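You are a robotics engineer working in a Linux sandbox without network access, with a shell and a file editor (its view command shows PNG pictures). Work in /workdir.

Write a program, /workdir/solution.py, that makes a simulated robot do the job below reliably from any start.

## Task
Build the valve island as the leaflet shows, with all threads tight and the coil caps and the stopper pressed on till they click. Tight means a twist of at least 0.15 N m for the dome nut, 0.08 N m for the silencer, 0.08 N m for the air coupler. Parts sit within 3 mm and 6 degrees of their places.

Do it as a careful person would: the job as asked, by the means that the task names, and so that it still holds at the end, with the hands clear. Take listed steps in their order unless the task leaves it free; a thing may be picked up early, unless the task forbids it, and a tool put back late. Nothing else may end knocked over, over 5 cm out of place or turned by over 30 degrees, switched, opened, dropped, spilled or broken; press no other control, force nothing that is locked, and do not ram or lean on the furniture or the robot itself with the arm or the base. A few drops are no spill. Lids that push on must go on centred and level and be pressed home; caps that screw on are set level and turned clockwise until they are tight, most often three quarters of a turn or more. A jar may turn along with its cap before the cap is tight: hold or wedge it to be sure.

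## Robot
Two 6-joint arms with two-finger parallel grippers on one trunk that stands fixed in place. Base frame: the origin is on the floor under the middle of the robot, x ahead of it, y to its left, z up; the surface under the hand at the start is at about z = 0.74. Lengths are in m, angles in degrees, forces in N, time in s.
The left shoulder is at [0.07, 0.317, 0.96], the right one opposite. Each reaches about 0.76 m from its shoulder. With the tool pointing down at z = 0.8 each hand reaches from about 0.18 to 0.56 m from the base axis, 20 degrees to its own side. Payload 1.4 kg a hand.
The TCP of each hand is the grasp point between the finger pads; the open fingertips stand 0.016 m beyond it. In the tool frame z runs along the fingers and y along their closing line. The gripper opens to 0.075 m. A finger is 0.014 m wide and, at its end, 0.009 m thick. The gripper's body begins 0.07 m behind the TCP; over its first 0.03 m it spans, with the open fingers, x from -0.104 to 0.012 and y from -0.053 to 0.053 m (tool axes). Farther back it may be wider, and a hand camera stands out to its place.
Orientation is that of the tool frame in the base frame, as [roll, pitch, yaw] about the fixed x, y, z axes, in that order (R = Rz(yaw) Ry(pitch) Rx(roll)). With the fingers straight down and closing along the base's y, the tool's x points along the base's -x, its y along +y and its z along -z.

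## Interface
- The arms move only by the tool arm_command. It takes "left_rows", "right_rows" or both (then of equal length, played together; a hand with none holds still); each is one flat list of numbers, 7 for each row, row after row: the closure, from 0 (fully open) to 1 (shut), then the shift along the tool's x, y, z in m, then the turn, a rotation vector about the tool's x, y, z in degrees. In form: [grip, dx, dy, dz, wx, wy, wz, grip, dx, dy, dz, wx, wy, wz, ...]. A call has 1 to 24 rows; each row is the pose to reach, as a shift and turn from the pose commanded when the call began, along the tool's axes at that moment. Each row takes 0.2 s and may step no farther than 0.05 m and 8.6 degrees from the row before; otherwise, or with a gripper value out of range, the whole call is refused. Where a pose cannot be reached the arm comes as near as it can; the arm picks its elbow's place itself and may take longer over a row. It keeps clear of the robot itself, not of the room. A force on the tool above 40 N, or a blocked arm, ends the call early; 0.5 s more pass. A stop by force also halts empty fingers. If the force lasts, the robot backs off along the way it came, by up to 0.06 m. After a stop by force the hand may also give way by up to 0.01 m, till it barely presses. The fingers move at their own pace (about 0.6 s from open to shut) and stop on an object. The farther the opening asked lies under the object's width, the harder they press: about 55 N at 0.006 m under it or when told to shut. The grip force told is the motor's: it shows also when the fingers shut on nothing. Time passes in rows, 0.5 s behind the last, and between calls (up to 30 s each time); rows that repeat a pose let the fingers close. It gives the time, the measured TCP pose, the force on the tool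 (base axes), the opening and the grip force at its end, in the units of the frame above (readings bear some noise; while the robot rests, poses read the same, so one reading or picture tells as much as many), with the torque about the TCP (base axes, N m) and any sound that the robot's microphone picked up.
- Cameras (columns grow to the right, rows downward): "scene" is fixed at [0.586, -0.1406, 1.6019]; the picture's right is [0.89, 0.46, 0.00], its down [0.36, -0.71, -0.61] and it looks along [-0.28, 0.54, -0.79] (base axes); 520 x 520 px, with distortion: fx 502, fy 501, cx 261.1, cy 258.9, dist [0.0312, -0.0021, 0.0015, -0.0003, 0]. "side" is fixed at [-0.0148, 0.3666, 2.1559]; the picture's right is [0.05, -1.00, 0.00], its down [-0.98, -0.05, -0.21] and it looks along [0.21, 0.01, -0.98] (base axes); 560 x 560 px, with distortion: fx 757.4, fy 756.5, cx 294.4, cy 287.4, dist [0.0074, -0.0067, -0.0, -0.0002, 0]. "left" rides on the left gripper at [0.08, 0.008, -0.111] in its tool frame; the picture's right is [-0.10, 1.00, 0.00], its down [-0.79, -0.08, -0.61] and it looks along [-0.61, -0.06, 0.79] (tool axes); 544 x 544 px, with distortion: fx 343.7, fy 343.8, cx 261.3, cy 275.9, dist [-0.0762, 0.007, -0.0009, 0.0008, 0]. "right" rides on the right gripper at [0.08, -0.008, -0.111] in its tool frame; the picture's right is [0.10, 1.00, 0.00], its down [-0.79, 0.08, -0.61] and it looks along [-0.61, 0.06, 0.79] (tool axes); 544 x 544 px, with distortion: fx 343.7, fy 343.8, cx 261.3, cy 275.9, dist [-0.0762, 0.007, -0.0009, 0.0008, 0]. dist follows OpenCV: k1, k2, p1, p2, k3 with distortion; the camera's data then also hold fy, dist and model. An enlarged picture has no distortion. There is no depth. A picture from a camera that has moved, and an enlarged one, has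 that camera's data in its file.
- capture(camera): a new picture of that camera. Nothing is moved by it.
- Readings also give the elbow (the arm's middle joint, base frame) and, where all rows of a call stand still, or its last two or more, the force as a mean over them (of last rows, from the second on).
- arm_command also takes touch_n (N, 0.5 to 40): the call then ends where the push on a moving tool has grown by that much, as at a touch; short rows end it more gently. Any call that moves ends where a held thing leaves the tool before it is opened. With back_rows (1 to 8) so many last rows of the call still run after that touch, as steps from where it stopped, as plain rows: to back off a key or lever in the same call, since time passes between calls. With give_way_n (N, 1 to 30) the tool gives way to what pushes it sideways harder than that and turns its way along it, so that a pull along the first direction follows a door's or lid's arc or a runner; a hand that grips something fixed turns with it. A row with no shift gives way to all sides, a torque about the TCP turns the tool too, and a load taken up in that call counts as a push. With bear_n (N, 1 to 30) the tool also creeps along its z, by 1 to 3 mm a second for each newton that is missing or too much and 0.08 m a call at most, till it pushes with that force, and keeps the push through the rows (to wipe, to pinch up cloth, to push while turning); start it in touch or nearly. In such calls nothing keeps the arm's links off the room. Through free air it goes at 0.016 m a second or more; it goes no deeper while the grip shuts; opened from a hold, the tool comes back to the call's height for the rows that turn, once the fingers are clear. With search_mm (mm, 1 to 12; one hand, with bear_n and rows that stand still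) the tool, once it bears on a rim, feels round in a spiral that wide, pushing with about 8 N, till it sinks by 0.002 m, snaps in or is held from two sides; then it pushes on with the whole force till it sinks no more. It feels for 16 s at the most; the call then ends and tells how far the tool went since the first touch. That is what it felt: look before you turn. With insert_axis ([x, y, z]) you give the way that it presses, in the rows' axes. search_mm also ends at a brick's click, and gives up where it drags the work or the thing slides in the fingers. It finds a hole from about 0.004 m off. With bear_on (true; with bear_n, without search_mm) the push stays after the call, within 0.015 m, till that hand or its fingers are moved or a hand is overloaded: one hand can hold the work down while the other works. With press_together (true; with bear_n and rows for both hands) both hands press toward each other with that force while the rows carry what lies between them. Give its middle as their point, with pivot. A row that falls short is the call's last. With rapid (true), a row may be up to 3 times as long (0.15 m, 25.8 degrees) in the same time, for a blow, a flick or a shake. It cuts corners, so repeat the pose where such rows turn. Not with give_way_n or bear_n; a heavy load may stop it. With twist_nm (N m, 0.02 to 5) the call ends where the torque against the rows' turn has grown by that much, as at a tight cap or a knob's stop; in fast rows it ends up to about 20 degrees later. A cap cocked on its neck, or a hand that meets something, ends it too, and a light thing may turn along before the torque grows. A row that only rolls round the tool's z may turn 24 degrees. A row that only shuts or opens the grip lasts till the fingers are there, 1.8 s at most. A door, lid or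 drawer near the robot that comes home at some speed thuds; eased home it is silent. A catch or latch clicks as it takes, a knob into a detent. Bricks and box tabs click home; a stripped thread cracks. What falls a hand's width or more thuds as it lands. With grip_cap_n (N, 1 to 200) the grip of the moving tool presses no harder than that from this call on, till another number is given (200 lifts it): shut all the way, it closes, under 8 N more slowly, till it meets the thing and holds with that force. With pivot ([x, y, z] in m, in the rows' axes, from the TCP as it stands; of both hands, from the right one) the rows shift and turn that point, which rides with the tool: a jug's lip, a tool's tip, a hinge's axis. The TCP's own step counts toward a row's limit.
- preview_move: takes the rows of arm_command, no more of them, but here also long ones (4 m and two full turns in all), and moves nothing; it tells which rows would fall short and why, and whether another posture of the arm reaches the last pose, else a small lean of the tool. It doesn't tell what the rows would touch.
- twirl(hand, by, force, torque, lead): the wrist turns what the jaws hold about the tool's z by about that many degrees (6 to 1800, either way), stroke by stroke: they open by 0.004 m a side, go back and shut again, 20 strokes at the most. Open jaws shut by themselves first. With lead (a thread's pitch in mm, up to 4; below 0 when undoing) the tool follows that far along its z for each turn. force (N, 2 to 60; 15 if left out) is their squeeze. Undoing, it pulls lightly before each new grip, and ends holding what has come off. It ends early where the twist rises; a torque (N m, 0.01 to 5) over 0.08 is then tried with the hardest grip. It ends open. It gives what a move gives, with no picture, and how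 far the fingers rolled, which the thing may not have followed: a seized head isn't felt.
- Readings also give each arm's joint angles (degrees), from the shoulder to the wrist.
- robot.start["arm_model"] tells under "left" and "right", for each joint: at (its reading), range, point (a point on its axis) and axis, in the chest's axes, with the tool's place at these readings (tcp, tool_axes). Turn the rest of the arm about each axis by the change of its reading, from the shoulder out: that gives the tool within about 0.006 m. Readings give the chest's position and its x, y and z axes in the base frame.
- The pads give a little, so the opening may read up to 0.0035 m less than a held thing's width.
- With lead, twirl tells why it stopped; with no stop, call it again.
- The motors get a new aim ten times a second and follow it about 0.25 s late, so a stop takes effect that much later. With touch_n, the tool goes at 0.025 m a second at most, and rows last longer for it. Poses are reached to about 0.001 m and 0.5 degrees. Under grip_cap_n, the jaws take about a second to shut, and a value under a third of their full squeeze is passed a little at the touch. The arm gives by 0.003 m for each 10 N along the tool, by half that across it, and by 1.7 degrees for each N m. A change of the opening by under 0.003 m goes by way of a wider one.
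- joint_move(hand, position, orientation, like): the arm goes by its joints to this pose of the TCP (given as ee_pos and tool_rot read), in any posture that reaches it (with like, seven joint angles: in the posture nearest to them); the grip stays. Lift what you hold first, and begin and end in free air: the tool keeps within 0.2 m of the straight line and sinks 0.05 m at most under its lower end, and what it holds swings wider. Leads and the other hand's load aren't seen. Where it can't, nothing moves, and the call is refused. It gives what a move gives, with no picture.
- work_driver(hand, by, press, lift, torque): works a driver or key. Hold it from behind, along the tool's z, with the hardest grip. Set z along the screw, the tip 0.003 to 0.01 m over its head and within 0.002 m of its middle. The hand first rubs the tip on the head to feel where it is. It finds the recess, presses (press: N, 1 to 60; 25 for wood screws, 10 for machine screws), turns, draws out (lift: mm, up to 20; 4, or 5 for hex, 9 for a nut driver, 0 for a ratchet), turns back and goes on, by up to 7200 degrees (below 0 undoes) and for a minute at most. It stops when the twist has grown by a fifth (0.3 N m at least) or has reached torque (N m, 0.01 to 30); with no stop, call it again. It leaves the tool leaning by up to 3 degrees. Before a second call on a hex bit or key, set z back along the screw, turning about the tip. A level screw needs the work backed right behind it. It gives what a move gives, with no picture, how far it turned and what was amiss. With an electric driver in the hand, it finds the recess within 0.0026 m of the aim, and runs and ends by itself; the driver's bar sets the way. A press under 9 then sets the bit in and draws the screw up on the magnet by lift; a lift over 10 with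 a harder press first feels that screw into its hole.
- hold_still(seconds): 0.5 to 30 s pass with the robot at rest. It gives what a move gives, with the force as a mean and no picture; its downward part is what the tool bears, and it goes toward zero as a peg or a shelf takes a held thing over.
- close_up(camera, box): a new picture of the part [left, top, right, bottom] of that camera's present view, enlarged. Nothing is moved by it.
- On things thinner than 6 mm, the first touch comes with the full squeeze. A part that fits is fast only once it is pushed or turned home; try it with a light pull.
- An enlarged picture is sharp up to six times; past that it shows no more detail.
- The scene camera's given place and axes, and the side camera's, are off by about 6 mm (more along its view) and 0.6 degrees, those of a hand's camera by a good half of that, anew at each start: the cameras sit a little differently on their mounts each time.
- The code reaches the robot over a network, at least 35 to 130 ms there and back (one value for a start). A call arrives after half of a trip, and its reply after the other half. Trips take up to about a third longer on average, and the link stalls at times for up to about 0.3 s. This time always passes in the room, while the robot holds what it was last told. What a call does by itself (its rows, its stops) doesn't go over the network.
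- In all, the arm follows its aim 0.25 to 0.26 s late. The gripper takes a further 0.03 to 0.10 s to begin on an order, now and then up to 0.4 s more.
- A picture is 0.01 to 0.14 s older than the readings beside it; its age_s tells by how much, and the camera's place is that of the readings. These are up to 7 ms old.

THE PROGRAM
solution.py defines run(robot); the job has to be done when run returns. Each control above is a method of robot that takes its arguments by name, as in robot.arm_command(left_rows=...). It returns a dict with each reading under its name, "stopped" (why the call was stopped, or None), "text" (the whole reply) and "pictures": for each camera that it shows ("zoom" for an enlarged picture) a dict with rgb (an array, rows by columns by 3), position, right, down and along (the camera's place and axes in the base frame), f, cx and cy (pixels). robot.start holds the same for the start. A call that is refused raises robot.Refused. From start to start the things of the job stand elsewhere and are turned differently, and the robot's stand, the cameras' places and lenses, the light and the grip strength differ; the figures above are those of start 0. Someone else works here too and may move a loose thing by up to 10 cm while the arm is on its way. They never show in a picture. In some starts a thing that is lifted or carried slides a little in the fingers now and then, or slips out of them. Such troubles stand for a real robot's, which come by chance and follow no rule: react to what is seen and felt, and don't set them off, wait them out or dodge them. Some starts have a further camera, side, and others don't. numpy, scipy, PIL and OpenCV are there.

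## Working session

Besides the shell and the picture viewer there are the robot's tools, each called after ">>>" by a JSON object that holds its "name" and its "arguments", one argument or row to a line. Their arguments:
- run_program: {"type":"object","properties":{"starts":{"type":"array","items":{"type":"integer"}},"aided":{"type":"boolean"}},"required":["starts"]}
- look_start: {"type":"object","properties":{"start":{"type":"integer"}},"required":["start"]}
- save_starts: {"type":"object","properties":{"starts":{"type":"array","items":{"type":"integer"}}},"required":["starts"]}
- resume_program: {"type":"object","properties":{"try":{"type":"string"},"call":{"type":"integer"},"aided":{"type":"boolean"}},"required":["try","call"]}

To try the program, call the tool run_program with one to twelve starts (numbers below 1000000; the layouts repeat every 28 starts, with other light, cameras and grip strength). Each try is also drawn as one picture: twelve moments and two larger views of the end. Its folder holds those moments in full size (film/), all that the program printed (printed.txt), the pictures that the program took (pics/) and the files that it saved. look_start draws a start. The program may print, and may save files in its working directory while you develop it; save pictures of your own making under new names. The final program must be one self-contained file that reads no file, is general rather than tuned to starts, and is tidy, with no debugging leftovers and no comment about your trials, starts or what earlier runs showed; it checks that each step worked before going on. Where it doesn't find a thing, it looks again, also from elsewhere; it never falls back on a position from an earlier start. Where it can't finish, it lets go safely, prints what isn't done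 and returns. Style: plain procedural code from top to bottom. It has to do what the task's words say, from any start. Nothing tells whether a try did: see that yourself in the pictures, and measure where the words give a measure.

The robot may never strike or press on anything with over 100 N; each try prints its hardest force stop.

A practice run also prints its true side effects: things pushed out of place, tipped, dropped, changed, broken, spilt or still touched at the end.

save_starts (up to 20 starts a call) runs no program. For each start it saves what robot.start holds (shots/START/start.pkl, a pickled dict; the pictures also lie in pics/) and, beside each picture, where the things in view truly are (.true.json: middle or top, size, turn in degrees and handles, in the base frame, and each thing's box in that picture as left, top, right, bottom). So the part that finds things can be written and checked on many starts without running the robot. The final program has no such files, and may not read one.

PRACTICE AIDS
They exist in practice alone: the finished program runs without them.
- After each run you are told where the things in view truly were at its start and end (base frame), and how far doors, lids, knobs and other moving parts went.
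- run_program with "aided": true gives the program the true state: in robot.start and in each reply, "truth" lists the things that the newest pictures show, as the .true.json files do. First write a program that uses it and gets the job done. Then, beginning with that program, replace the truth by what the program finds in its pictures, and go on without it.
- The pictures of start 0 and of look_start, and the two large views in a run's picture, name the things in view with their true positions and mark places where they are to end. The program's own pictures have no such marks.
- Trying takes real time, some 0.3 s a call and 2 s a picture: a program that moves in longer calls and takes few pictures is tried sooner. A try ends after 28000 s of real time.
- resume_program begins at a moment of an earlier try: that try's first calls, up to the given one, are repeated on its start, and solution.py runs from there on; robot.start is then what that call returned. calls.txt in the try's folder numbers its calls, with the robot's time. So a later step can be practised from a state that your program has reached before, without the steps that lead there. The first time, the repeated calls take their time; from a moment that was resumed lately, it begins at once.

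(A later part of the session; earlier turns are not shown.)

>>> {"name": "run_program", "arguments": {
  "starts": [168,169,170,171,172,173,174,175,176,177,178,179]
}}

```text
start 168: the program ran to its end; ended at 3067 s after 1308 calls; force stops 0; side effects: none; picture: runs/037_start168/film.png
truly, at the start (base frame, m): valve manifold middle [0.27, 0.422, 0.776], turned -91.0 degrees; valve gasket middle [0.175, 0.49, 0.741], turned 51.0 degrees; air valve middle [0.455, 0.534, 0.764], turned 159.0 degrees; solenoid coil middle [0.199, 0.153, 0.753], turned 94.0 degrees; valve gasket middle [0.187, 0.718, 0.741], turned -87.0 degrees; air valve middle [0.412, 0.711, 0.764], turned -5.0 degrees; solenoid coil middle [0.229, -0.02, 0.753], turned 179.0 degrees; valve gasket middle [0.447, 0.442, 0.757], turned -69.0 degrees; air valve middle [0.168, 0.634, 0.764], turned -135.0 degrees; solenoid coil middle [0.314, 0.01, 0.753], turned -123.0 degrees; clamp bar middle [0.373, 0.415, 0.758], turned -91.0 degrees; coil cap middle [0.435, 0.236, 0.747], turned -56.0 degrees; coil cap middle [0.305, 0.073, 0.747], turned 100.0 degrees; coil cap middle [0.335, 0.122, 0.747], turned -54.0 degrees; dome nut middle [0.387, 0.211, 0.746], turned 150.0 degrees; dome nut middle [0.165, 0.326, 0.746], turned -38.0 degrees
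truly, at the end (base frame, m): valve manifold middle [0.274, 0.422, 0.776], turned -90.0 degrees; valve gasket middle [0.262, 0.422, 0.765], turned -89.0 degrees; air valve middle [0.276, 0.376, 0.791], turned -89.0 degrees; solenoid coil middle [0.305, 0.377, 0.792], turned -91.0 degrees; valve gasket middle [0.262, 0.467, 0.765], turned -90.0 degrees; air valve middle [0.275, 0.422, 0.791], turned -89.0 degrees; solenoid coil middle [0.305, 0.422, 0.792], turned -89.0 degrees; valve gasket middle [0.263, 0.376, 0.765], turned 91.0 degrees; air valve middle [0.275, 0.468, 0.791], turned -90.0 degrees; solenoid coil middle [0.305, 0.468, 0.792], turned -89.0 degrees; clamp bar middle [0.262, 0.422, 0.801], turned 90.0 degrees; coil cap middle [0.3, 0.377, 0.812], turned -6.0 degrees; coil cap middle [0.299, 0.422, 0.812], turned 173.0 degrees; coil cap middle [0.299, 0.468, 0.812], turned 19.0 degrees; dome nut middle [0.262, 0.502, 0.811], turned 41.0 degrees; dome nut middle [0.263, 0.342, 0.811], turned 34.0 degrees
gathering: the fingers missed the bar
gathering: a pose was out of reach
nut: the fingers are held up on their way down
nut: a pose was out of reach
nut: a pose was out of reach
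coil: stopped in row 1 (left hand): the held thing left the tool; the commanded pose is now the measured one
silencer: the fingers missed the silencer
The valve island is built.

start 169: the program ran to its end; ended at 2667 s after 1281 calls; force stops 0; side effects: none; picture: runs/037_start169/film.png
truly, at the start (base frame, m): valve manifold middle [0.463, -0.036, 0.776], turned -96.0 degrees; valve gasket middle [0.493, 0.271, 0.741], turned -92.0 degrees; air valve middle [0.38, 0.202, 0.764], turned 52.0 degrees; solenoid coil middle [0.397, -0.227, 0.753], turned 6.0 degrees; valve gasket middle [0.452, 0.368, 0.741], turned -45.0 degrees; air valve middle [0.571, 0.083, 0.764], turned 125.0 degrees; solenoid coil middle [0.611, -0.442, 0.753], turned -176.0 degrees; valve gasket middle [0.687, 0.209, 0.741], turned 58.0 degrees; air valve middle [0.567, 0.183, 0.764], turned 44.0 degrees; solenoid coil middle [0.572, -0.156, 0.753], turned -114.0 degrees; clamp bar middle [0.552, -0.295, 0.744], turned 57.0 degrees; coil cap middle [0.444, -0.339, 0.747], turned -103.0 degrees; coil cap middle [0.453, -0.262, 0.747], turned 71.0 degrees; coil cap middle [0.547, -0.22, 0.747], turned 31.0 degrees; dome nut middle [0.706, 0.123, 0.746], turned 134.0 degrees; dome nut middle [0.35, -0.058, 0.746], turned 23.0 degrees
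truly, at the end (base frame, m): valve manifold middle [0.463, -0.036, 0.776], turned -96.0 degrees; valve gasket middle [0.451, -0.034, 0.765], turned 84.0 degrees; air valve middle [0.459, -0.081, 0.791], turned -96.0 degrees; solenoid coil middle [0.494, -0.039, 0.792], turned -93.0 degrees; valve gasket middle [0.456, 0.011, 0.765], turned -96.0 degrees; air valve middle [0.469, 0.01, 0.791], turned -96.0 degrees; solenoid coil middle [0.489, -0.085, 0.792], turned -97.0 degrees; valve gasket middle [0.447, -0.08, 0.765], turned -95.0 degrees; air valve middle [0.464, -0.036, 0.791], turned -96.0 degrees; solenoid coil middle [0.499, 0.006, 0.792], turned -97.0 degrees; clamp bar middle [0.451, -0.034, 0.801], turned 84.0 degrees; coil cap middle [0.483, -0.084, 0.812], turned -75.0 degrees; coil cap middle [0.488, -0.038, 0.812], turned 85.0 degrees; coil cap middle [0.493, 0.007, 0.812], turned 81.0 degrees; dome nut middle [0.443, -0.114, 0.811], turned 73.0 degrees; dome nut middle [0.46, 0.045, 0.811], turned -8.0 degrees
coupler: the fingers are held up on their way down
coupler: the fingers are held up on their way down
stopper: the stopper does not go onto its seat
The valve island is built.

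start 170: the program ran to its end; ended at 3308 s after 1409 calls; force stops 0; side effects: none; picture: runs/037_start170/film.png
truly, at the start (base frame, m): valve manifold middle [0.249, 0.293, 0.776], turned -92.0 degrees; valve gasket middle [0.267, 0.54, 0.747], turned -85.0 degrees; air valve middle [0.301, 0.686, 0.764], turned -64.0 degrees; solenoid coil middle [0.242, 0.089, 0.753], turned 2.0 degrees; valve gasket middle [0.504, 0.646, 0.741], turned 41.0 degrees; air valve middle [0.483, 0.429, 0.764], turned 120.0 degrees; solenoid coil middle [0.234, 0.01, 0.753], turned 82.0 degrees; valve gasket middle [0.164, 0.339, 0.741], turned 173.0 degrees; air valve middle [0.36, 0.44, 0.764], turned 115.0 degrees; solenoid coil middle [0.178, 0.085, 0.753], turned -35.0 degrees; clamp bar middle [0.389, 0.15, 0.744], turned 104.0 degrees; coil cap middle [0.268, -0.067, 0.747], turned 4.0 degrees; coil cap middle [0.387, 0.087, 0.747], turned -32.0 degrees; coil cap middle [0.213, -0.068, 0.747], turned 132.0 degrees; dome nut middle [0.444, 0.151, 0.746], turned 160.0 degrees; dome nut middle [0.52, 0.264, 0.746], turned 19.0 degrees
truly, at the end (base frame, m): valve manifold middle [0.241, 0.323, 0.776], turned -90.0 degrees; valve gasket middle [0.229, 0.322, 0.765], turned -90.0 degrees; air valve middle [0.242, 0.368, 0.791], turned -90.0 degrees; solenoid coil middle [0.272, 0.277, 0.792], turned -90.0 degrees; valve gasket middle [0.229, 0.368, 0.765], turned 90.0 degrees; air valve middle [0.242, 0.323, 0.791], turned -90.0 degrees; solenoid coil middle [0.272, 0.323, 0.792], turned -89.0 degrees; valve gasket middle [0.229, 0.277, 0.765], turned 90.0 degrees; air valve middle [0.242, 0.277, 0.791], turned -90.0 degrees; solenoid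 coil middle [0.272, 0.368, 0.792], turned -89.0 degrees; clamp bar middle [0.228, 0.323, 0.801], turned 90.0 degrees; coil cap middle [0.266, 0.323, 0.812], turned 109.0 degrees; coil cap middle [0.266, 0.368, 0.812], turned -18.0 degrees; coil cap middle [0.266, 0.277, 0.812], turned 41.0 degrees; dome nut middle [0.229, 0.403, 0.811], turned 58.0 degrees; dome nut middle [0.229, 0.243, 0.811], turned 149.0 degrees
gasket: the fingers are held up on their way down
gasket: stopped in row 21 (left hand): the arm was blocked (arm near the robot's body); the commanded pose is now the measured one
The valve island is built.

start 171: the program ran to its end; ended at 2732 s after 1249 calls; force stops 0; side effects: none; picture: runs/037_start171/film.png
truly, at the start (base frame, m): valve manifold middle [0.408, -0.215, 0.776], turned -87.0 degrees; valve gasket middle [0.529, 0.102, 0.741], turned 167.0 degrees; air valve middle [0.644, -0.005, 0.764], turned -13.0 degrees; solenoid coil middle [0.678, -0.467, 0.753], turned -142.0 degrees; valve gasket middle [0.443, 0.244, 0.741], turned 92.0 degrees; air valve middle [0.505, -0.014, 0.764], turned -134.0 degrees; solenoid coil middle [0.552, -0.299, 0.753], turned 178.0 degrees; valve gasket middle [0.329, -0.207, 0.741], turned 5.0 degrees; air valve middle [0.608, 0.105, 0.764], turned -151.0 degrees; solenoid coil middle [0.493, -0.42, 0.753], turned 122.0 degrees; clamp bar middle [0.673, -0.171, 0.744], turned 100.0 degrees; coil cap middle [0.675, -0.351, 0.747], turned 144.0 degrees; coil cap middle [0.402, -0.613, 0.747], turned -177.0 degrees; coil cap middle [0.379, -0.395, 0.747], turned 96.0 degrees; dome nut middle [0.32, -0.374, 0.746], turned 60.0 degrees; dome nut middle [0.374, -0.049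, 0.746], turned 59.0 degrees
truly, at the end (base frame, m): valve manifold middle [0.408, -0.215, 0.776], turned -87.0 degrees; valve gasket middle [0.398, -0.261, 0.765], turned 93.0 degrees; air valve middle [0.411, -0.26, 0.791], turned -87.0 degrees; solenoid coil middle [0.438, -0.213, 0.792], turned -88.0 degrees; valve gasket middle [0.396, -0.215, 0.765], turned 93.0 degrees; air valve middle [0.407, -0.169, 0.791], turned -87.0 degrees; solenoid coil middle [0.436, -0.168, 0.792], turned -88.0 degrees; valve gasket middle [0.393, -0.169, 0.765], turned 92.0 degrees; air valve middle [0.409, -0.214, 0.791], turned -87.0 degrees; solenoid coil middle [0.441, -0.259, 0.792], turned -88.0 degrees; clamp bar middle [0.395, -0.215, 0.801], turned 93.0 degrees; coil cap middle [0.435, -0.259, 0.812], turned 142.0 degrees; coil cap middle [0.431, -0.168, 0.812], turned -116.0 degrees; coil cap middle [0.433, -0.213, 0.812], turned -122.0 degrees; dome nut middle [0.392, -0.135, 0.811], turned 1.0 degrees; dome nut middle [0.399, -0.295, 0.811], turned 51.0 degrees
gasket: stopped in row 9 (right hand): the held thing left the tool; the commanded pose is now the measured one
gasket: the gasket does not go onto its seat
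bar: no grasp is open on a bar
bar: the fingers missed the bar
The valve island is built.

start 172: the program ran to its end; ended at 2821 s after 1329 calls; force stops 0; side effects: none; picture: runs/037_start172/film.png
truly, at the start (base frame, m): valve manifold middle [0.467, -0.05, 0.776], turned 81.0 degrees; valve gasket middle [0.674, 0.072, 0.741], turned 74.0 degrees; air valve middle [0.59, 0.192, 0.764], turned -137.0 degrees; solenoid coil middle [0.533, -0.428, 0.753], turned -17.0 degrees; valve gasket middle [0.392, 0.275, 0.741], turned 51.0 degrees; air valve middle [0.721, 0.154, 0.764], turned 38.0 degrees; solenoid coil middle [0.383, -0.364, 0.753], turned 169.0 degrees; valve gasket middle [0.489, 0.191, 0.754], turned 151.0 degrees; air valve middle [0.383, 0.188, 0.764], turned -94.0 degrees; solenoid coil middle [0.441, -0.24, 0.753], turned 41.0 degrees; clamp bar middle [0.573, -0.016, 0.758], turned -88.0 degrees; coil cap middle [0.579, -0.251, 0.747], turned -91.0 degrees; coil cap middle [0.739, -0.158, 0.747], turned 114.0 degrees; coil cap middle [0.358, -0.123, 0.747], turned -110.0 degrees; dome nut middle [0.537, -0.363, 0.746], turned 135.0 degrees; dome nut middle [0.367, -0.026, 0.746], turned -17.0 degrees
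truly, at the end (base frame, m): valve manifold middle [0.467, -0.05, 0.776], turned 81.0 degrees; valve gasket middle [0.486, -0.007, 0.765], turned 81.0 degrees; air valve middle [0.459, -0.095, 0.791], turned 81.0 degrees; solenoid coil middle [0.443, 0.0, 0.792], turned 82.0 degrees; valve gasket middle [0.472, -0.097, 0.765], turned 81.0 degrees; air valve middle [0.466, -0.049, 0.791], turned 81.0 degrees; solenoid coil middle [0.437, -0.045, 0.792], turned 81.0 degrees; valve gasket middle [0.479, -0.052, 0.765], turned 81.0 degrees; air valve middle [0.473, -0.004, 0.791], turned 81.0 degrees; solenoid coil middle [0.429, -0.09, 0.792], turned 82.0 degrees; clamp bar middle [0.48, -0.052, 0.801], turned -99.0 degrees; coil cap middle [0.442, -0.046, 0.812], turned -69.0 degrees; coil cap middle [0.449, 0.0, 0.812], turned 91.0 degrees; coil cap middle [0.435, -0.091, 0.812], turned -33.0 degrees; dome nut middle [0.491, 0.027, 0.811], turned -96.0 degrees; dome nut middle [0.467, -0.131, 0.811], turned -120.0 degrees
gasket: the gasket does not go onto its seat
The valve island is built.

start 173: the program ran to its end; ended at 2442 s after 1181 calls; force stops 0; side effects: vi bar on the floor; picture: runs/037_start173/film.png
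truly, at the start (base frame, m): valve manifold middle [0.428, 0.067, 0.776], turned -135.0 degrees; valve gasket middle [0.415, 0.181, 0.741], turned -68.0 degrees; air valve middle [0.718, 0.366, 0.764], turned 152.0 degrees; solenoid coil middle [0.406, -0.099, 0.753], turned -47.0 degrees; valve gasket middle [0.629, 0.369, 0.741], turned -42.0 degrees; air valve middle [0.7, 0.217, 0.764], turned -59.0 degrees; solenoid coil middle [0.321, -0.228, 0.753], turned -122.0 degrees; valve gasket middle [0.325, 0.087, 0.741], turned -111.0 degrees; air valve middle [0.558, 0.29, 0.764], turned -74.0 degrees; solenoid coil middle [0.169, -0.196, 0.753], turned -122.0 degrees; clamp bar middle [0.517, -0.133, 0.76], turned 135.0 degrees; coil cap middle [0.395, 0.158, 0.748], turned -73.0 degrees; coil cap middle [0.438, -0.03, 0.747], turned -116.0 degrees; coil cap middle [0.287, 0.045, 0.747], turned 46.0 degrees; dome nut middle [0.339, -0.124, 0.746], turned 12.0 degrees; dome nut middle [0.572, -0.188, 0.746], turned 122.0 degrees
truly, at the end (base frame, m): valve manifold middle [0.428, 0.068, 0.776], turned -135.0 degrees; valve gasket middle [0.419, 0.077, 0.765], turned -134.0 degrees; air valve middle [0.396, 0.035, 0.791], turned -134.0 degrees; solenoid coil middle [0.482, 0.079, 0.792], turned -134.0 degrees; valve gasket middle [0.387, 0.044, 0.765], turned -134.0 degrees; air valve middle [0.429, 0.067, 0.791], turned -134.0 degrees; solenoid coil middle [0.45, 0.047, 0.792], turned -134.0 degrees; valve gasket middle [0.451, 0.109, 0.765], turned -135.0 degrees; air valve middle [0.461, 0.1, 0.791], turned -135.0 degrees; solenoid coil middle [0.418, 0.014, 0.792], turned -134.0 degrees; clamp bar middle [0.233, 0.389, 0.004], turned 116.0 degrees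; coil cap middle [0.414, 0.018, 0.812], turned -27.0 degrees; coil cap middle [0.446, 0.05, 0.812], turned -112.0 degrees; coil cap middle [0.478, 0.083, 0.812], turned 76.0 degrees; dome nut middle [0.476, 0.133, 0.811], turned -95.0 degrees; dome nut middle [0.363, 0.02, 0.811], turned 178.0 degrees
bar: the bar does not sit right
nut: the thread of the nut has not caught
The valve island is built.

start 174: the program ran to its end; ended at 2484 s after 993 calls; force stops 0; side effects: none; picture: runs/037_start174/film.png
truly, at the start (base frame, m): valve manifold middle [0.412, 0.027, 0.776], turned -133.0 degrees; valve gasket middle [0.709, 0.2, 0.741], turned 37.0 degrees; air valve middle [0.75, 0.128, 0.764], turned 148.0 degrees; solenoid coil middle [0.154, -0.128, 0.753], turned 145.0 degrees; valve gasket middle [0.577, 0.299, 0.741], turned 142.0 degrees; air valve middle [0.639, 0.083, 0.764], turned -95.0 degrees; solenoid coil middle [0.203, -0.066, 0.753], turned -61.0 degrees; valve gasket middle [0.577, 0.134, 0.741], turned -132.0 degrees; air valve middle [0.696, -0.017, 0.764], turned 152.0 degrees; solenoid coil middle [0.314, 0.061, 0.753], turned 157.0 degrees; clamp bar middle [0.404, -0.176, 0.744], turned 40.0 degrees; coil cap middle [0.3, -0.211, 0.747], turned 158.0 degrees; coil cap middle [0.197, -0.273, 0.747], turned -145.0 degrees; coil cap middle [0.417, -0.104, 0.747], turned -63.0 degrees; dome nut middle [0.364, 0.122, 0.746], turned 156.0 degrees; dome nut middle [0.279, -0.093, 0.746], turned -136.0 degrees
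truly, at the end (base frame, m): valve manifold middle [0.412, 0.027, 0.776], turned -133.0 degrees; valve gasket middle [0.372, 0.002, 0.765], turned -133.0 degrees; air valve middle [0.444, 0.06, 0.791], turned -133.0 degrees; solenoid coil middle [0.154, -0.128, 0.753], turned 145.0 degrees; valve gasket middle [0.435, 0.069, 0.765], turned -134.0 degrees; air valve middle [0.413, 0.027, 0.791], turned -133.0 degrees; solenoid coil middle [0.435, 0.006, 0.792], turned -134.0 degrees; valve gasket middle [0.403, 0.036, 0.765], turned -133.0 degrees; air valve middle [0.382, -0.007, 0.791], turned -133.0 degrees; solenoid coil middle [0.466, 0.04, 0.792], turned -133.0 degrees; clamp bar middle [0.403, 0.036, 0.801], turned 47.0 degrees; coil cap middle [0.3, -0.211, 0.747], turned 158.0 degrees; coil cap middle [0.197, -0.273, 0.747], turned -145.0 degrees; coil cap middle [0.417, -0.104, 0.747], turned -63.0 degrees; dome nut middle [0.349, -0.023, 0.811], turned 17.0 degrees; dome nut middle [0.458, 0.094, 0.811], turned 119.0 degrees
coil: no grasp is open on a coil
coil: no grasp is open on a coil
coil: no grasp is open on a coil
coil: no grasp is open on a coil
coil: no grasp is open on a coil
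coil: a pose was out of reach
coil: no grasp is open on a coil
coil: no grasp is open on a coil
coil: a pose was out of reach
drawing back: a pose was out of reach
coil: a pose was out of reach
coil: a pose was out of reach
coil: a pose was out of reach
coil: no grasp is open on a coil
Giving up: the coil could not be fitted
Not done: coil, cap, cap, cap, silencer, silencer, coupler, stopper

start 175: the program ran to its end; ended at 2173 s after 1036 calls; force stops 0; side effects: none; picture: runs/037_start175/film.png
truly, at the start (base frame, m): valve manifold middle [0.356, 0.414, 0.776], turned -87.0 degrees; valve gasket middle [0.619, 0.52, 0.741], turned -146.0 degrees; air valve middle [0.494, 0.656, 0.764], turned 130.0 degrees; solenoid coil middle [0.269, 0.465, 0.753], turned 76.0 degrees; valve gasket middle [0.535, 0.431, 0.741], turned 5.0 degrees; air valve middle [0.269, 0.559, 0.764], turned 4.0 degrees; solenoid coil middle [0.405, 0.067, 0.753], turned -159.0 degrees; valve gasket middle [0.54, 0.755, 0.741], turned 144.0 degrees; air valve middle [0.529, 0.57, 0.764], turned 135.0 degrees; solenoid coil middle [0.268, 0.308, 0.753], turned -16.0 degrees; clamp bar middle [0.475, 0.41, 0.758], turned -90.0 degrees; coil cap middle [0.268, 0.015, 0.747], turned -43.0 degrees; coil cap middle [0.358, 0.093, 0.747], turned 87.0 degrees; coil cap middle [0.486, 0.291, 0.747], turned -110.0 degrees; dome nut middle [0.275, 0.097, 0.746], turned -51.0 degrees; dome nut middle [0.515, 0.501, 0.746], turned 156.0 degrees
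truly, at the end (base frame, m): valve manifold middle [0.357, 0.414, 0.776], turned -86.0 degrees; valve gasket middle [0.341, 0.459, 0.765], turned -86.0 degrees; air valve middle [0.361, 0.368, 0.791], turned -86.0 degrees; solenoid coil middle [0.39, 0.37, 0.792], turned -85.0 degrees; valve gasket middle [0.344, 0.413, 0.765], turned 94.0 degrees; air valve middle [0.354, 0.459, 0.791], turned -86.0 degrees; solenoid coil middle [0.384, 0.462, 0.792], turned -85.0 degrees; valve gasket middle [0.347, 0.367, 0.765], turned -86.0 degrees; air valve middle [0.358, 0.413, 0.791], turned -86.0 degrees; solenoid coil middle [0.387, 0.415, 0.792], turned -86.0 degrees; clamp bar middle [0.344, 0.413, 0.801], turned -86.0 degrees; coil cap middle [0.385, 0.37, 0.812], turned 17.0 degrees; coil cap middle [0.378, 0.461, 0.812], turned 137.0 degrees; coil cap middle [0.381, 0.415, 0.812], turned -92.0 degrees; dome nut middle [0.339, 0.493, 0.811], turned -117.0 degrees; dome nut middle [0.35, 0.333, 0.811], turned 103.0 degrees
valve: stopped in row 4 (left hand): the held thing left the tool; the commanded pose is now the measured one
The valve island is built.

start 176: the program ran to its end; ended at 2469 s after 1146 calls; force stops 0; side effects: none; picture: runs/037_start176/film.png
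truly, at the start (base frame, m): valve manifold middle [0.405, -0.2, 0.776], turned -90.0 degrees; valve gasket middle [0.333, 0.03, 0.741], turned 147.0 degrees; air valve middle [0.51, 0.136, 0.764], turned 145.0 degrees; solenoid coil middle [0.465, -0.488, 0.753], turned -29.0 degrees; valve gasket middle [0.427, 0.166, 0.741], turned 78.0 degrees; air valve middle [0.514, -0.049, 0.764], turned -39.0 degrees; solenoid coil middle [0.467, -0.578, 0.753], turned -132.0 degrees; valve gasket middle [0.504, 0.053, 0.741], turned 10.0 degrees; air valve middle [0.645, 0.1, 0.764], turned 22.0 degrees; solenoid coil middle [0.438, -0.403, 0.753], turned -165.0 degrees; clamp bar middle [0.536, -0.269, 0.754], turned 10.0 degrees; coil cap middle [0.364, -0.365, 0.747], turned 143.0 degrees; coil cap middle [0.539, -0.306, 0.749], turned -169.0 degrees; coil cap middle [0.328, -0.547, 0.747], turned 32.0 degrees; dome nut middle [0.328, -0.474, 0.746], turned 138.0 degrees; dome nut middle [0.317, -0.193, 0.746], turned -90.0 degrees
truly, at the end (base frame, m): valve manifold middle [0.406, -0.2, 0.776], turned -90.0 degrees; valve gasket middle [0.394, -0.155, 0.765], turned 90.0 degrees; air valve middle [0.407, -0.2, 0.791], turned -90.0 degrees; solenoid coil middle [0.437, -0.2, 0.792], turned -89.0 degrees; valve gasket middle [0.394, -0.246, 0.765], turned 89.0 degrees; air valve middle [0.407, -0.154, 0.791], turned -90.0 degrees; solenoid coil middle [0.436, -0.154, 0.792], turned -91.0 degrees; valve gasket middle [0.394, -0.2, 0.765], turned 90.0 degrees; air valve middle [0.407, -0.246, 0.791], turned -90.0 degrees; solenoid coil middle [0.437, -0.246, 0.792], turned -89.0 degrees; clamp bar middle [0.393, -0.2, 0.801], turned 90.0 degrees; coil cap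 middle [0.431, -0.2, 0.812], turned -129.0 degrees; coil cap middle [0.431, -0.246, 0.812], turned -178.0 degrees; coil cap middle [0.431, -0.154, 0.812], turned 108.0 degrees; dome nut middle [0.394, -0.12, 0.811], turned 58.0 degrees; dome nut middle [0.394, -0.28, 0.811], turned -135.0 degrees
valve: stopped in row 1 (right hand): the held thing left the tool; the commanded pose is now the measured one
The valve island is built.

start 177: the program ran to its end; ended at 2528 s after 1189 calls; force stops 0; side effects: none; picture: runs/037_start177/film.png
truly, at the start (base frame, m): valve manifold middle [0.468, 0.072, 0.776], turned -89.0 degrees; valve gasket middle [0.659, 0.188, 0.741], turned 4.0 degrees; air valve middle [0.386, 0.41, 0.764], turned 125.0 degrees; solenoid coil middle [0.433, -0.214, 0.753], turned 89.0 degrees; valve gasket middle [0.367, 0.167, 0.741], turned 160.0 degrees; air valve middle [0.545, 0.195, 0.764], turned -178.0 degrees; solenoid coil middle [0.576, -0.208, 0.753], turned -134.0 degrees; valve gasket middle [0.733, 0.192, 0.741], turned -88.0 degrees; air valve middle [0.732, 0.092, 0.764], turned -125.0 degrees; solenoid coil middle [0.504, -0.201, 0.753], turned 142.0 degrees; clamp bar middle [0.56, 0.381, 0.744], turned 48.0 degrees; coil cap middle [0.563, -0.108, 0.747], turned -16.0 degrees; coil cap middle [0.48, -0.264, 0.747], turned -62.0 degrees; coil cap middle [0.437, -0.314, 0.747], turned 11.0 degrees; dome nut middle [0.739, -0.092, 0.746], turned -121.0 degrees; dome nut middle [0.459, -0.116, 0.746], turned 101.0 degrees
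truly, at the end (base frame, m): valve manifold middle [0.467, 0.071, 0.776], turned -89.0 degrees; valve gasket middle [0.455, 0.071, 0.765], turned -88.0 degrees; air valve middle [0.468, 0.025, 0.791], turned -89.0 degrees; solenoid coil middle [0.499, 0.026, 0.792], turned -88.0 degrees; valve gasket middle [0.454, 0.117, 0.765], turned 91.0 degrees; air valve middle [0.468, 0.117, 0.791], turned -89.0 degrees; solenoid coil middle [0.498, 0.117, 0.792], turned -89.0 degrees; valve gasket middle [0.456, 0.025, 0.765], turned 91.0 degrees; air valve middle [0.468, 0.072, 0.791], turned -89.0 degrees; solenoid coil middle [0.498, 0.072, 0.792], turned -88.0 degrees; clamp bar middle [0.454, 0.072, 0.801], turned -89.0 degrees; coil cap middle [0.492, 0.072, 0.812], turned 11.0 degrees; coil cap middle [0.492, 0.117, 0.812], turned -37.0 degrees; coil cap middle [0.492, 0.026, 0.812], turned 41.0 degrees; dome nut middle [0.456, -0.009, 0.811], turned -127.0 degrees; dome nut middle [0.454, 0.151, 0.811], turned 31.0 degrees
nut: no grasp is open on a nut
coupler: the fingers are held up on their way down
The valve island is built.

start 178: the program ran to its end; ended at 2219 s after 974 calls; force stops 0; side effects: none; picture: runs/037_start178/film.png
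truly, at the start (base frame, m): valve manifold middle [0.4, -0.066, 0.776], turned -47.0 degrees; valve gasket middle [0.173, 0.045, 0.741], turned 177.0 degrees; air valve middle [0.524, 0.251, 0.764], turned -88.0 degrees; solenoid coil middle [0.524, -0.216, 0.753], turned 70.0 degrees; valve gasket middle [0.435, 0.281, 0.741], turned -26.0 degrees; air valve middle [0.345, 0.293, 0.764], turned -57.0 degrees; solenoid coil middle [0.608, -0.361, 0.753], turned -174.0 degrees; valve gasket middle [0.212, 0.048, 0.741], turned 131.0 degrees; air valve middle [0.359, 0.155, 0.764], turned 81.0 degrees; solenoid coil middle [0.407, -0.191, 0.753], turned 56.0 degrees; clamp bar middle [0.668, -0.133, 0.744], turned -56.0 degrees; coil cap middle [0.658, -0.232, 0.747], turned -45.0 degrees; coil cap middle [0.691, -0.136, 0.749], turned -51.0 degrees; coil cap middle [0.481, -0.253, 0.747], turned -53.0 degrees; dome nut middle [0.332, -0.107, 0.746], turned -50.0 degrees; dome nut middle [0.523, 0.17, 0.746], turned 143.0 degrees
truly, at the end (base frame, m): valve manifold middle [0.399, -0.066, 0.776], turned -47.0 degrees; valve gasket middle [0.422, -0.108, 0.765], turned 133.0 degrees; air valve middle [0.431, -0.099, 0.791], turned -47.0 degrees; solenoid coil middle [0.391, -0.011, 0.792], turned -48.0 degrees; valve gasket middle [0.359, -0.041, 0.765], turned -47.0 degrees; air valve middle [0.4, -0.065, 0.791], turned -47.0 degrees; solenoid coil middle [0.422, -0.045, 0.792], turned -48.0 degrees; valve gasket middle [0.391, -0.074, 0.765], turned 133.0 degrees; air valve middle [0.369, -0.032, 0.791], turned -47.0 degrees; solenoid coil middle [0.453, -0.079, 0.792], turned -48.0 degrees; clamp bar middle [0.39, -0.074, 0.801], turned -47.0 degrees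; coil cap middle [0.418, -0.049, 0.812], turned 13.0 degrees; coil cap middle [0.713, -0.096, 0.749], turned -55.0 degrees; coil cap middle [0.387, -0.015, 0.812], turned -28.0 degrees; dome nut middle [0.336, -0.015, 0.811], turned -168.0 degrees; dome nut middle [0.445, -0.133, 0.811], turned -178.0 degrees
gasket: the gasket is not in the fingers as it was
cap: no grasp is open on a cap
cap: no grasp is open on a cap
cap: no grasp is open on a cap
cap: no grasp is open on a cap
cap: no grasp is open on a cap
cap: no grasp is open on a cap
cap: no grasp is open on a cap
cap: no grasp is open on a cap
cap: no grasp is open on a cap
cap: no grasp is open on a cap
cap: no grasp is open on a cap
cap: no grasp is open on a cap
Giving up: the cap could not be fitted
Not done: cap, silencer, silencer, coupler, stopper

start 179: the program ran to its end; ended at 2277 s after 1113 calls; force stops 0; side effects: none; picture: runs/037_start179/film.png
truly, at the start (base frame, m): valve manifold middle [0.451, -0.077, 0.776], turned -46.0 degrees; valve gasket middle [0.293, 0.289, 0.741], turned 159.0 degrees; air valve middle [0.325, -0.078, 0.764], turned -119.0 degrees; solenoid coil middle [0.392, -0.134, 0.753], turned 14.0 degrees; valve gasket middle [0.428, 0.159, 0.741], turned 163.0 degrees; air valve middle [0.252, -0.015, 0.764], turned 0.0 degrees; solenoid coil middle [0.699, -0.231, 0.753], turned 118.0 degrees; valve gasket middle [0.462, 0.271, 0.741], turned 41.0 degrees; air valve middle [0.406, 0.35, 0.764], turned 31.0 degrees; solenoid coil middle [0.622, -0.28, 0.753], turned 3.0 degrees; clamp bar middle [0.305, 0.165, 0.744], turned -39.0 degrees; coil cap middle [0.586, -0.206, 0.747], turned 59.0 degrees; coil cap middle [0.612, -0.357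, 0.747], turned 50.0 degrees; coil cap middle [0.451, -0.202, 0.747], turned 39.0 degrees; dome nut middle [0.74, -0.311, 0.746], turned 98.0 degrees; dome nut middle [0.516, -0.288, 0.746], turned -97.0 degrees
truly, at the end (base frame, m): valve manifold middle [0.451, -0.078, 0.776], turned -46.0 degrees; valve gasket middle [0.474, -0.119, 0.765], turned 134.0 degrees; air valve middle [0.42, -0.045, 0.791], turned -46.0 degrees; solenoid coil middle [0.441, -0.024, 0.792], turned -49.0 degrees; valve gasket middle [0.443, -0.086, 0.765], turned 135.0 degrees; air valve middle [0.451, -0.077, 0.791], turned -45.0 degrees; solenoid coil middle [0.473, -0.057, 0.792], turned -46.0 degrees; valve gasket middle [0.41, -0.053, 0.765], turned -45.0 degrees; air valve middle [0.484, -0.11, 0.791], turned -46.0 degrees; solenoid coil middle [0.505, -0.089, 0.792], turned -45.0 degrees; clamp bar middle [0.442, -0.087, 0.801], turned -46.0 degrees; coil cap middle [0.468, -0.06, 0.812], turned 43.0 degrees; coil cap middle [0.501, -0.093, 0.812], turned 92.0 degrees; coil cap middle [0.437, -0.028, 0.812], turned -159.0 degrees; dome nut middle [0.498, -0.144, 0.811], turned -177.0 degrees; dome nut middle [0.386, -0.029, 0.811], turned -89.0 degrees
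nut: the fingers missed the nut
The valve island is built.
```

```bash
cd /workdir; python dev/sm.py 037 | cut -c1-900
```

```text
037_start168 t=3067/5716/669  open64 gas(!73 the fingers missed the bar<take_bar,take> !73 the fingers missed the bar<take_bar,take> s.. !145 a pose was out of reach<arrive,travel> s.. e2) gas(e2) gas(r11) val val(e3) val(r6) bar nut(!433 the fingers are held up on their way down<screw_in,grip_seated> s 14x2279) nut(!590 a pose was out of reach<arrive,travel> s !627 a pose was out of reach<arrive,travel> s 18x2158) coi coi(r5) coi(r6 !803 stopped in row 1 (left hand): the held thing l<arrive,travel> s r5) cap(e3) cap cap(e2) sil(e4 15x1094) sil(!1080 the fingers missed the silencer<fetch,take> s e2 9x1077) cou(r7 r10 9x1077) sto 
037_start169 t=2667/5363/533  open92 gas gas gas(r12) val(r8) val(r6) val(r6) bar(e5) nut(15x2313) nut(r11 16x2123) coi coi coi(r6) cap cap cap sil(10x1079) sil(r8 8x1078) cou(r36 !957 the fingers are held up on their way down<fetch,take> s r38 r10 e2 !1053 the fingers are held up on their way down<screw_in,grip_seated> s 18x1066) sto(!1238 the stopper does not go onto its seat<fetch> s) 
037_start170 t=3308/5899/660  open96 gas(s s..) gas gas(r20 !220 the fingers are held up on their way down<fetch,take> s r22 r21 !253 stopped in row 21 (left hand): the arm was blo<arrive,travel> s r24 s r18) val val(r5 e2) val(r5) bar nut(14x2317) nut(14x2112) coi coi(r5) coi(r5) cap cap(s) cap(s) sil(27x1081) sil(8x1086) cou(16x1080) sto(e2) 
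037_start171 t=2732/5202/534  open221 gas(s !88 stopped in row 9 (right hand): the held thing <arrive,travel> s !161 the gasket does not go onto its seat<fetch> s) gas gas(s s s) val val(r6) val(r9) bar(!362 no grasp is open on a bar<> s r33 !382 the fingers missed the bar<fetch,take> s r22) nut(15x2314) nut(r10 s.. 15x2134) coi coi(r8) coi(r5) cap(e2) cap cap(e2) sil(11x1077) sil(10x1085) cou(12x1076) sto 
037_start172 t=2821/5414/548  open96 gas(e2) gas(!142 the gasket does not go onto its seat<fetch> s) gas(r14) val(r8 e3) val(r9) val(r6) bar(r16 r16) nut(21x2332) nut(23x2129) coi coi coi cap cap cap(r12) sil(r10 e2 15x1108) sil(r13 9x1084) cou(r8 s r11 r17 13x1080) sto 
037_start173 t=2442/5592/518  open98 gas gas gas(e2) val val(r10) val(r11) bar(r13 r15 !268 the bar does not sit right<> s) nut(e3 !320 the thread of the nut has not caught<> s e2 367  thud, thud 15x2143) nut(14x2153) coi(r6) coi(r5) coi(r10) cap cap(s) cap(r13) sil(e2 12x1080) sil(8x1089) cou(r10 r11 13x1073) sto 
037_start174 t=2484/5045/821  open101 gas gas(e2) gas(r14) val(r11) val(r8 e3) val(r12) bar(e7) nut(16x2309) nut(16x2140) coi coi(r8) | push !711 no grasp is open on a coil<> s !726 no grasp is open on a coil<> s !749 no grasp is open on a coil<> s r27 !779 no grasp is open on a coil<> s r28 !808 no grasp is open on a coil<> s r30 !834 a pose was out of reach<look_at,travel> !834 a pose was out of reach<look_at,travel> s r30 !872 no grasp is open on a coil<> s !887 no grasp is open on a coil<> s r33 !907 a pose was out of reach<arrive,travel> s r35 !929 a pose was out of reach<look_at,travel> !929 a pose was out of reach<look_at,travel> s r38 !956 a pose was out of reach<arrive,travel> s r39 !976 a pose was out of reach<arrive,travel> s !991 no grasp is open on a coil<>
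037_start175 t=2173/4448/364  open52 gas gas gas(r12 e2) val(e2) val(r6 !169 stopped in row 4 (left hand): the held thing l<take,glide> s e4) val(r7 e2) bar nut(14x2328) nut(16x2145) coi(e2) coi coi(r6) cap cap cap sil(11x1080) sil(8x1081) cou(10x1081) sto(r21 s) 
037_start176 t=2468/4965/465  open175 gas gas gas val val(r7) val(r32 s r9 !253 stopped in row 1 (right hand): the held thing <arrive,travel> s..) bar(r10 r11 e2) nut(14x2317) nut(16x2135) coi coi coi(e3) cap cap cap(r11) sil(12x1079) sil(s s r8 8x1079) cou(10x1077) sto 
037_start177 t=2528/4926/467  open95 gas gas gas(r15) val val(r8) val(r6) bar(e2) nut(15x2341) nut(r17 r20 s !412 no grasp is open on a nut<> s r22 22x2135) coi(r6 s) coi(r6) coi(r6) cap cap cap sil(10x1090) sil(9x1080) cou(r6 e2 !1060 the fingers are held up on their way down<screw_in,grip_seated> s 16x1076) sto 
037_start178 t=2219/5173/944  open99 gas gas gas(!117 the gasket is not in the fingers as it was<fetch,take> s) val val(e7) val(r6) bar(r20 e2) nut(15x2319) nut(17x2135) coi(r6) coi(r6) coi(r6 e2) cap cap | push r33 s r19 !774 no grasp is open on a cap<> s r43 s r27 !799 no grasp is open on a cap<> s r48 !820 no grasp is open on a cap<> s r49 s !837 no grasp is open on a cap<> s r50 s !857 no grasp is open on a cap<> s r53 s r63 !879 no grasp is open on a cap<> s r54 s r27 r36 !907 no grasp is open on a cap<> s !919 no grasp is open on a cap<> s !931 no grasp is open on a cap<> s !943 no grasp is open on a cap<> s s !961 no grasp is open on a cap<> s s !973 no grasp is open on a cap<>
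037_start179 t=2277/4631/388  open96 gas(e3) gas gas(e6) val val val(r7) bar(e2) nut(14x2325) nut(r10 !413 the fingers missed the nut<fetch,take> s r14 20x2126) coi coi(r8) coi(r5) cap cap cap(762  pop) sil(11x1078) sil(8x1078) cou(e2 12x1075) sto 
```

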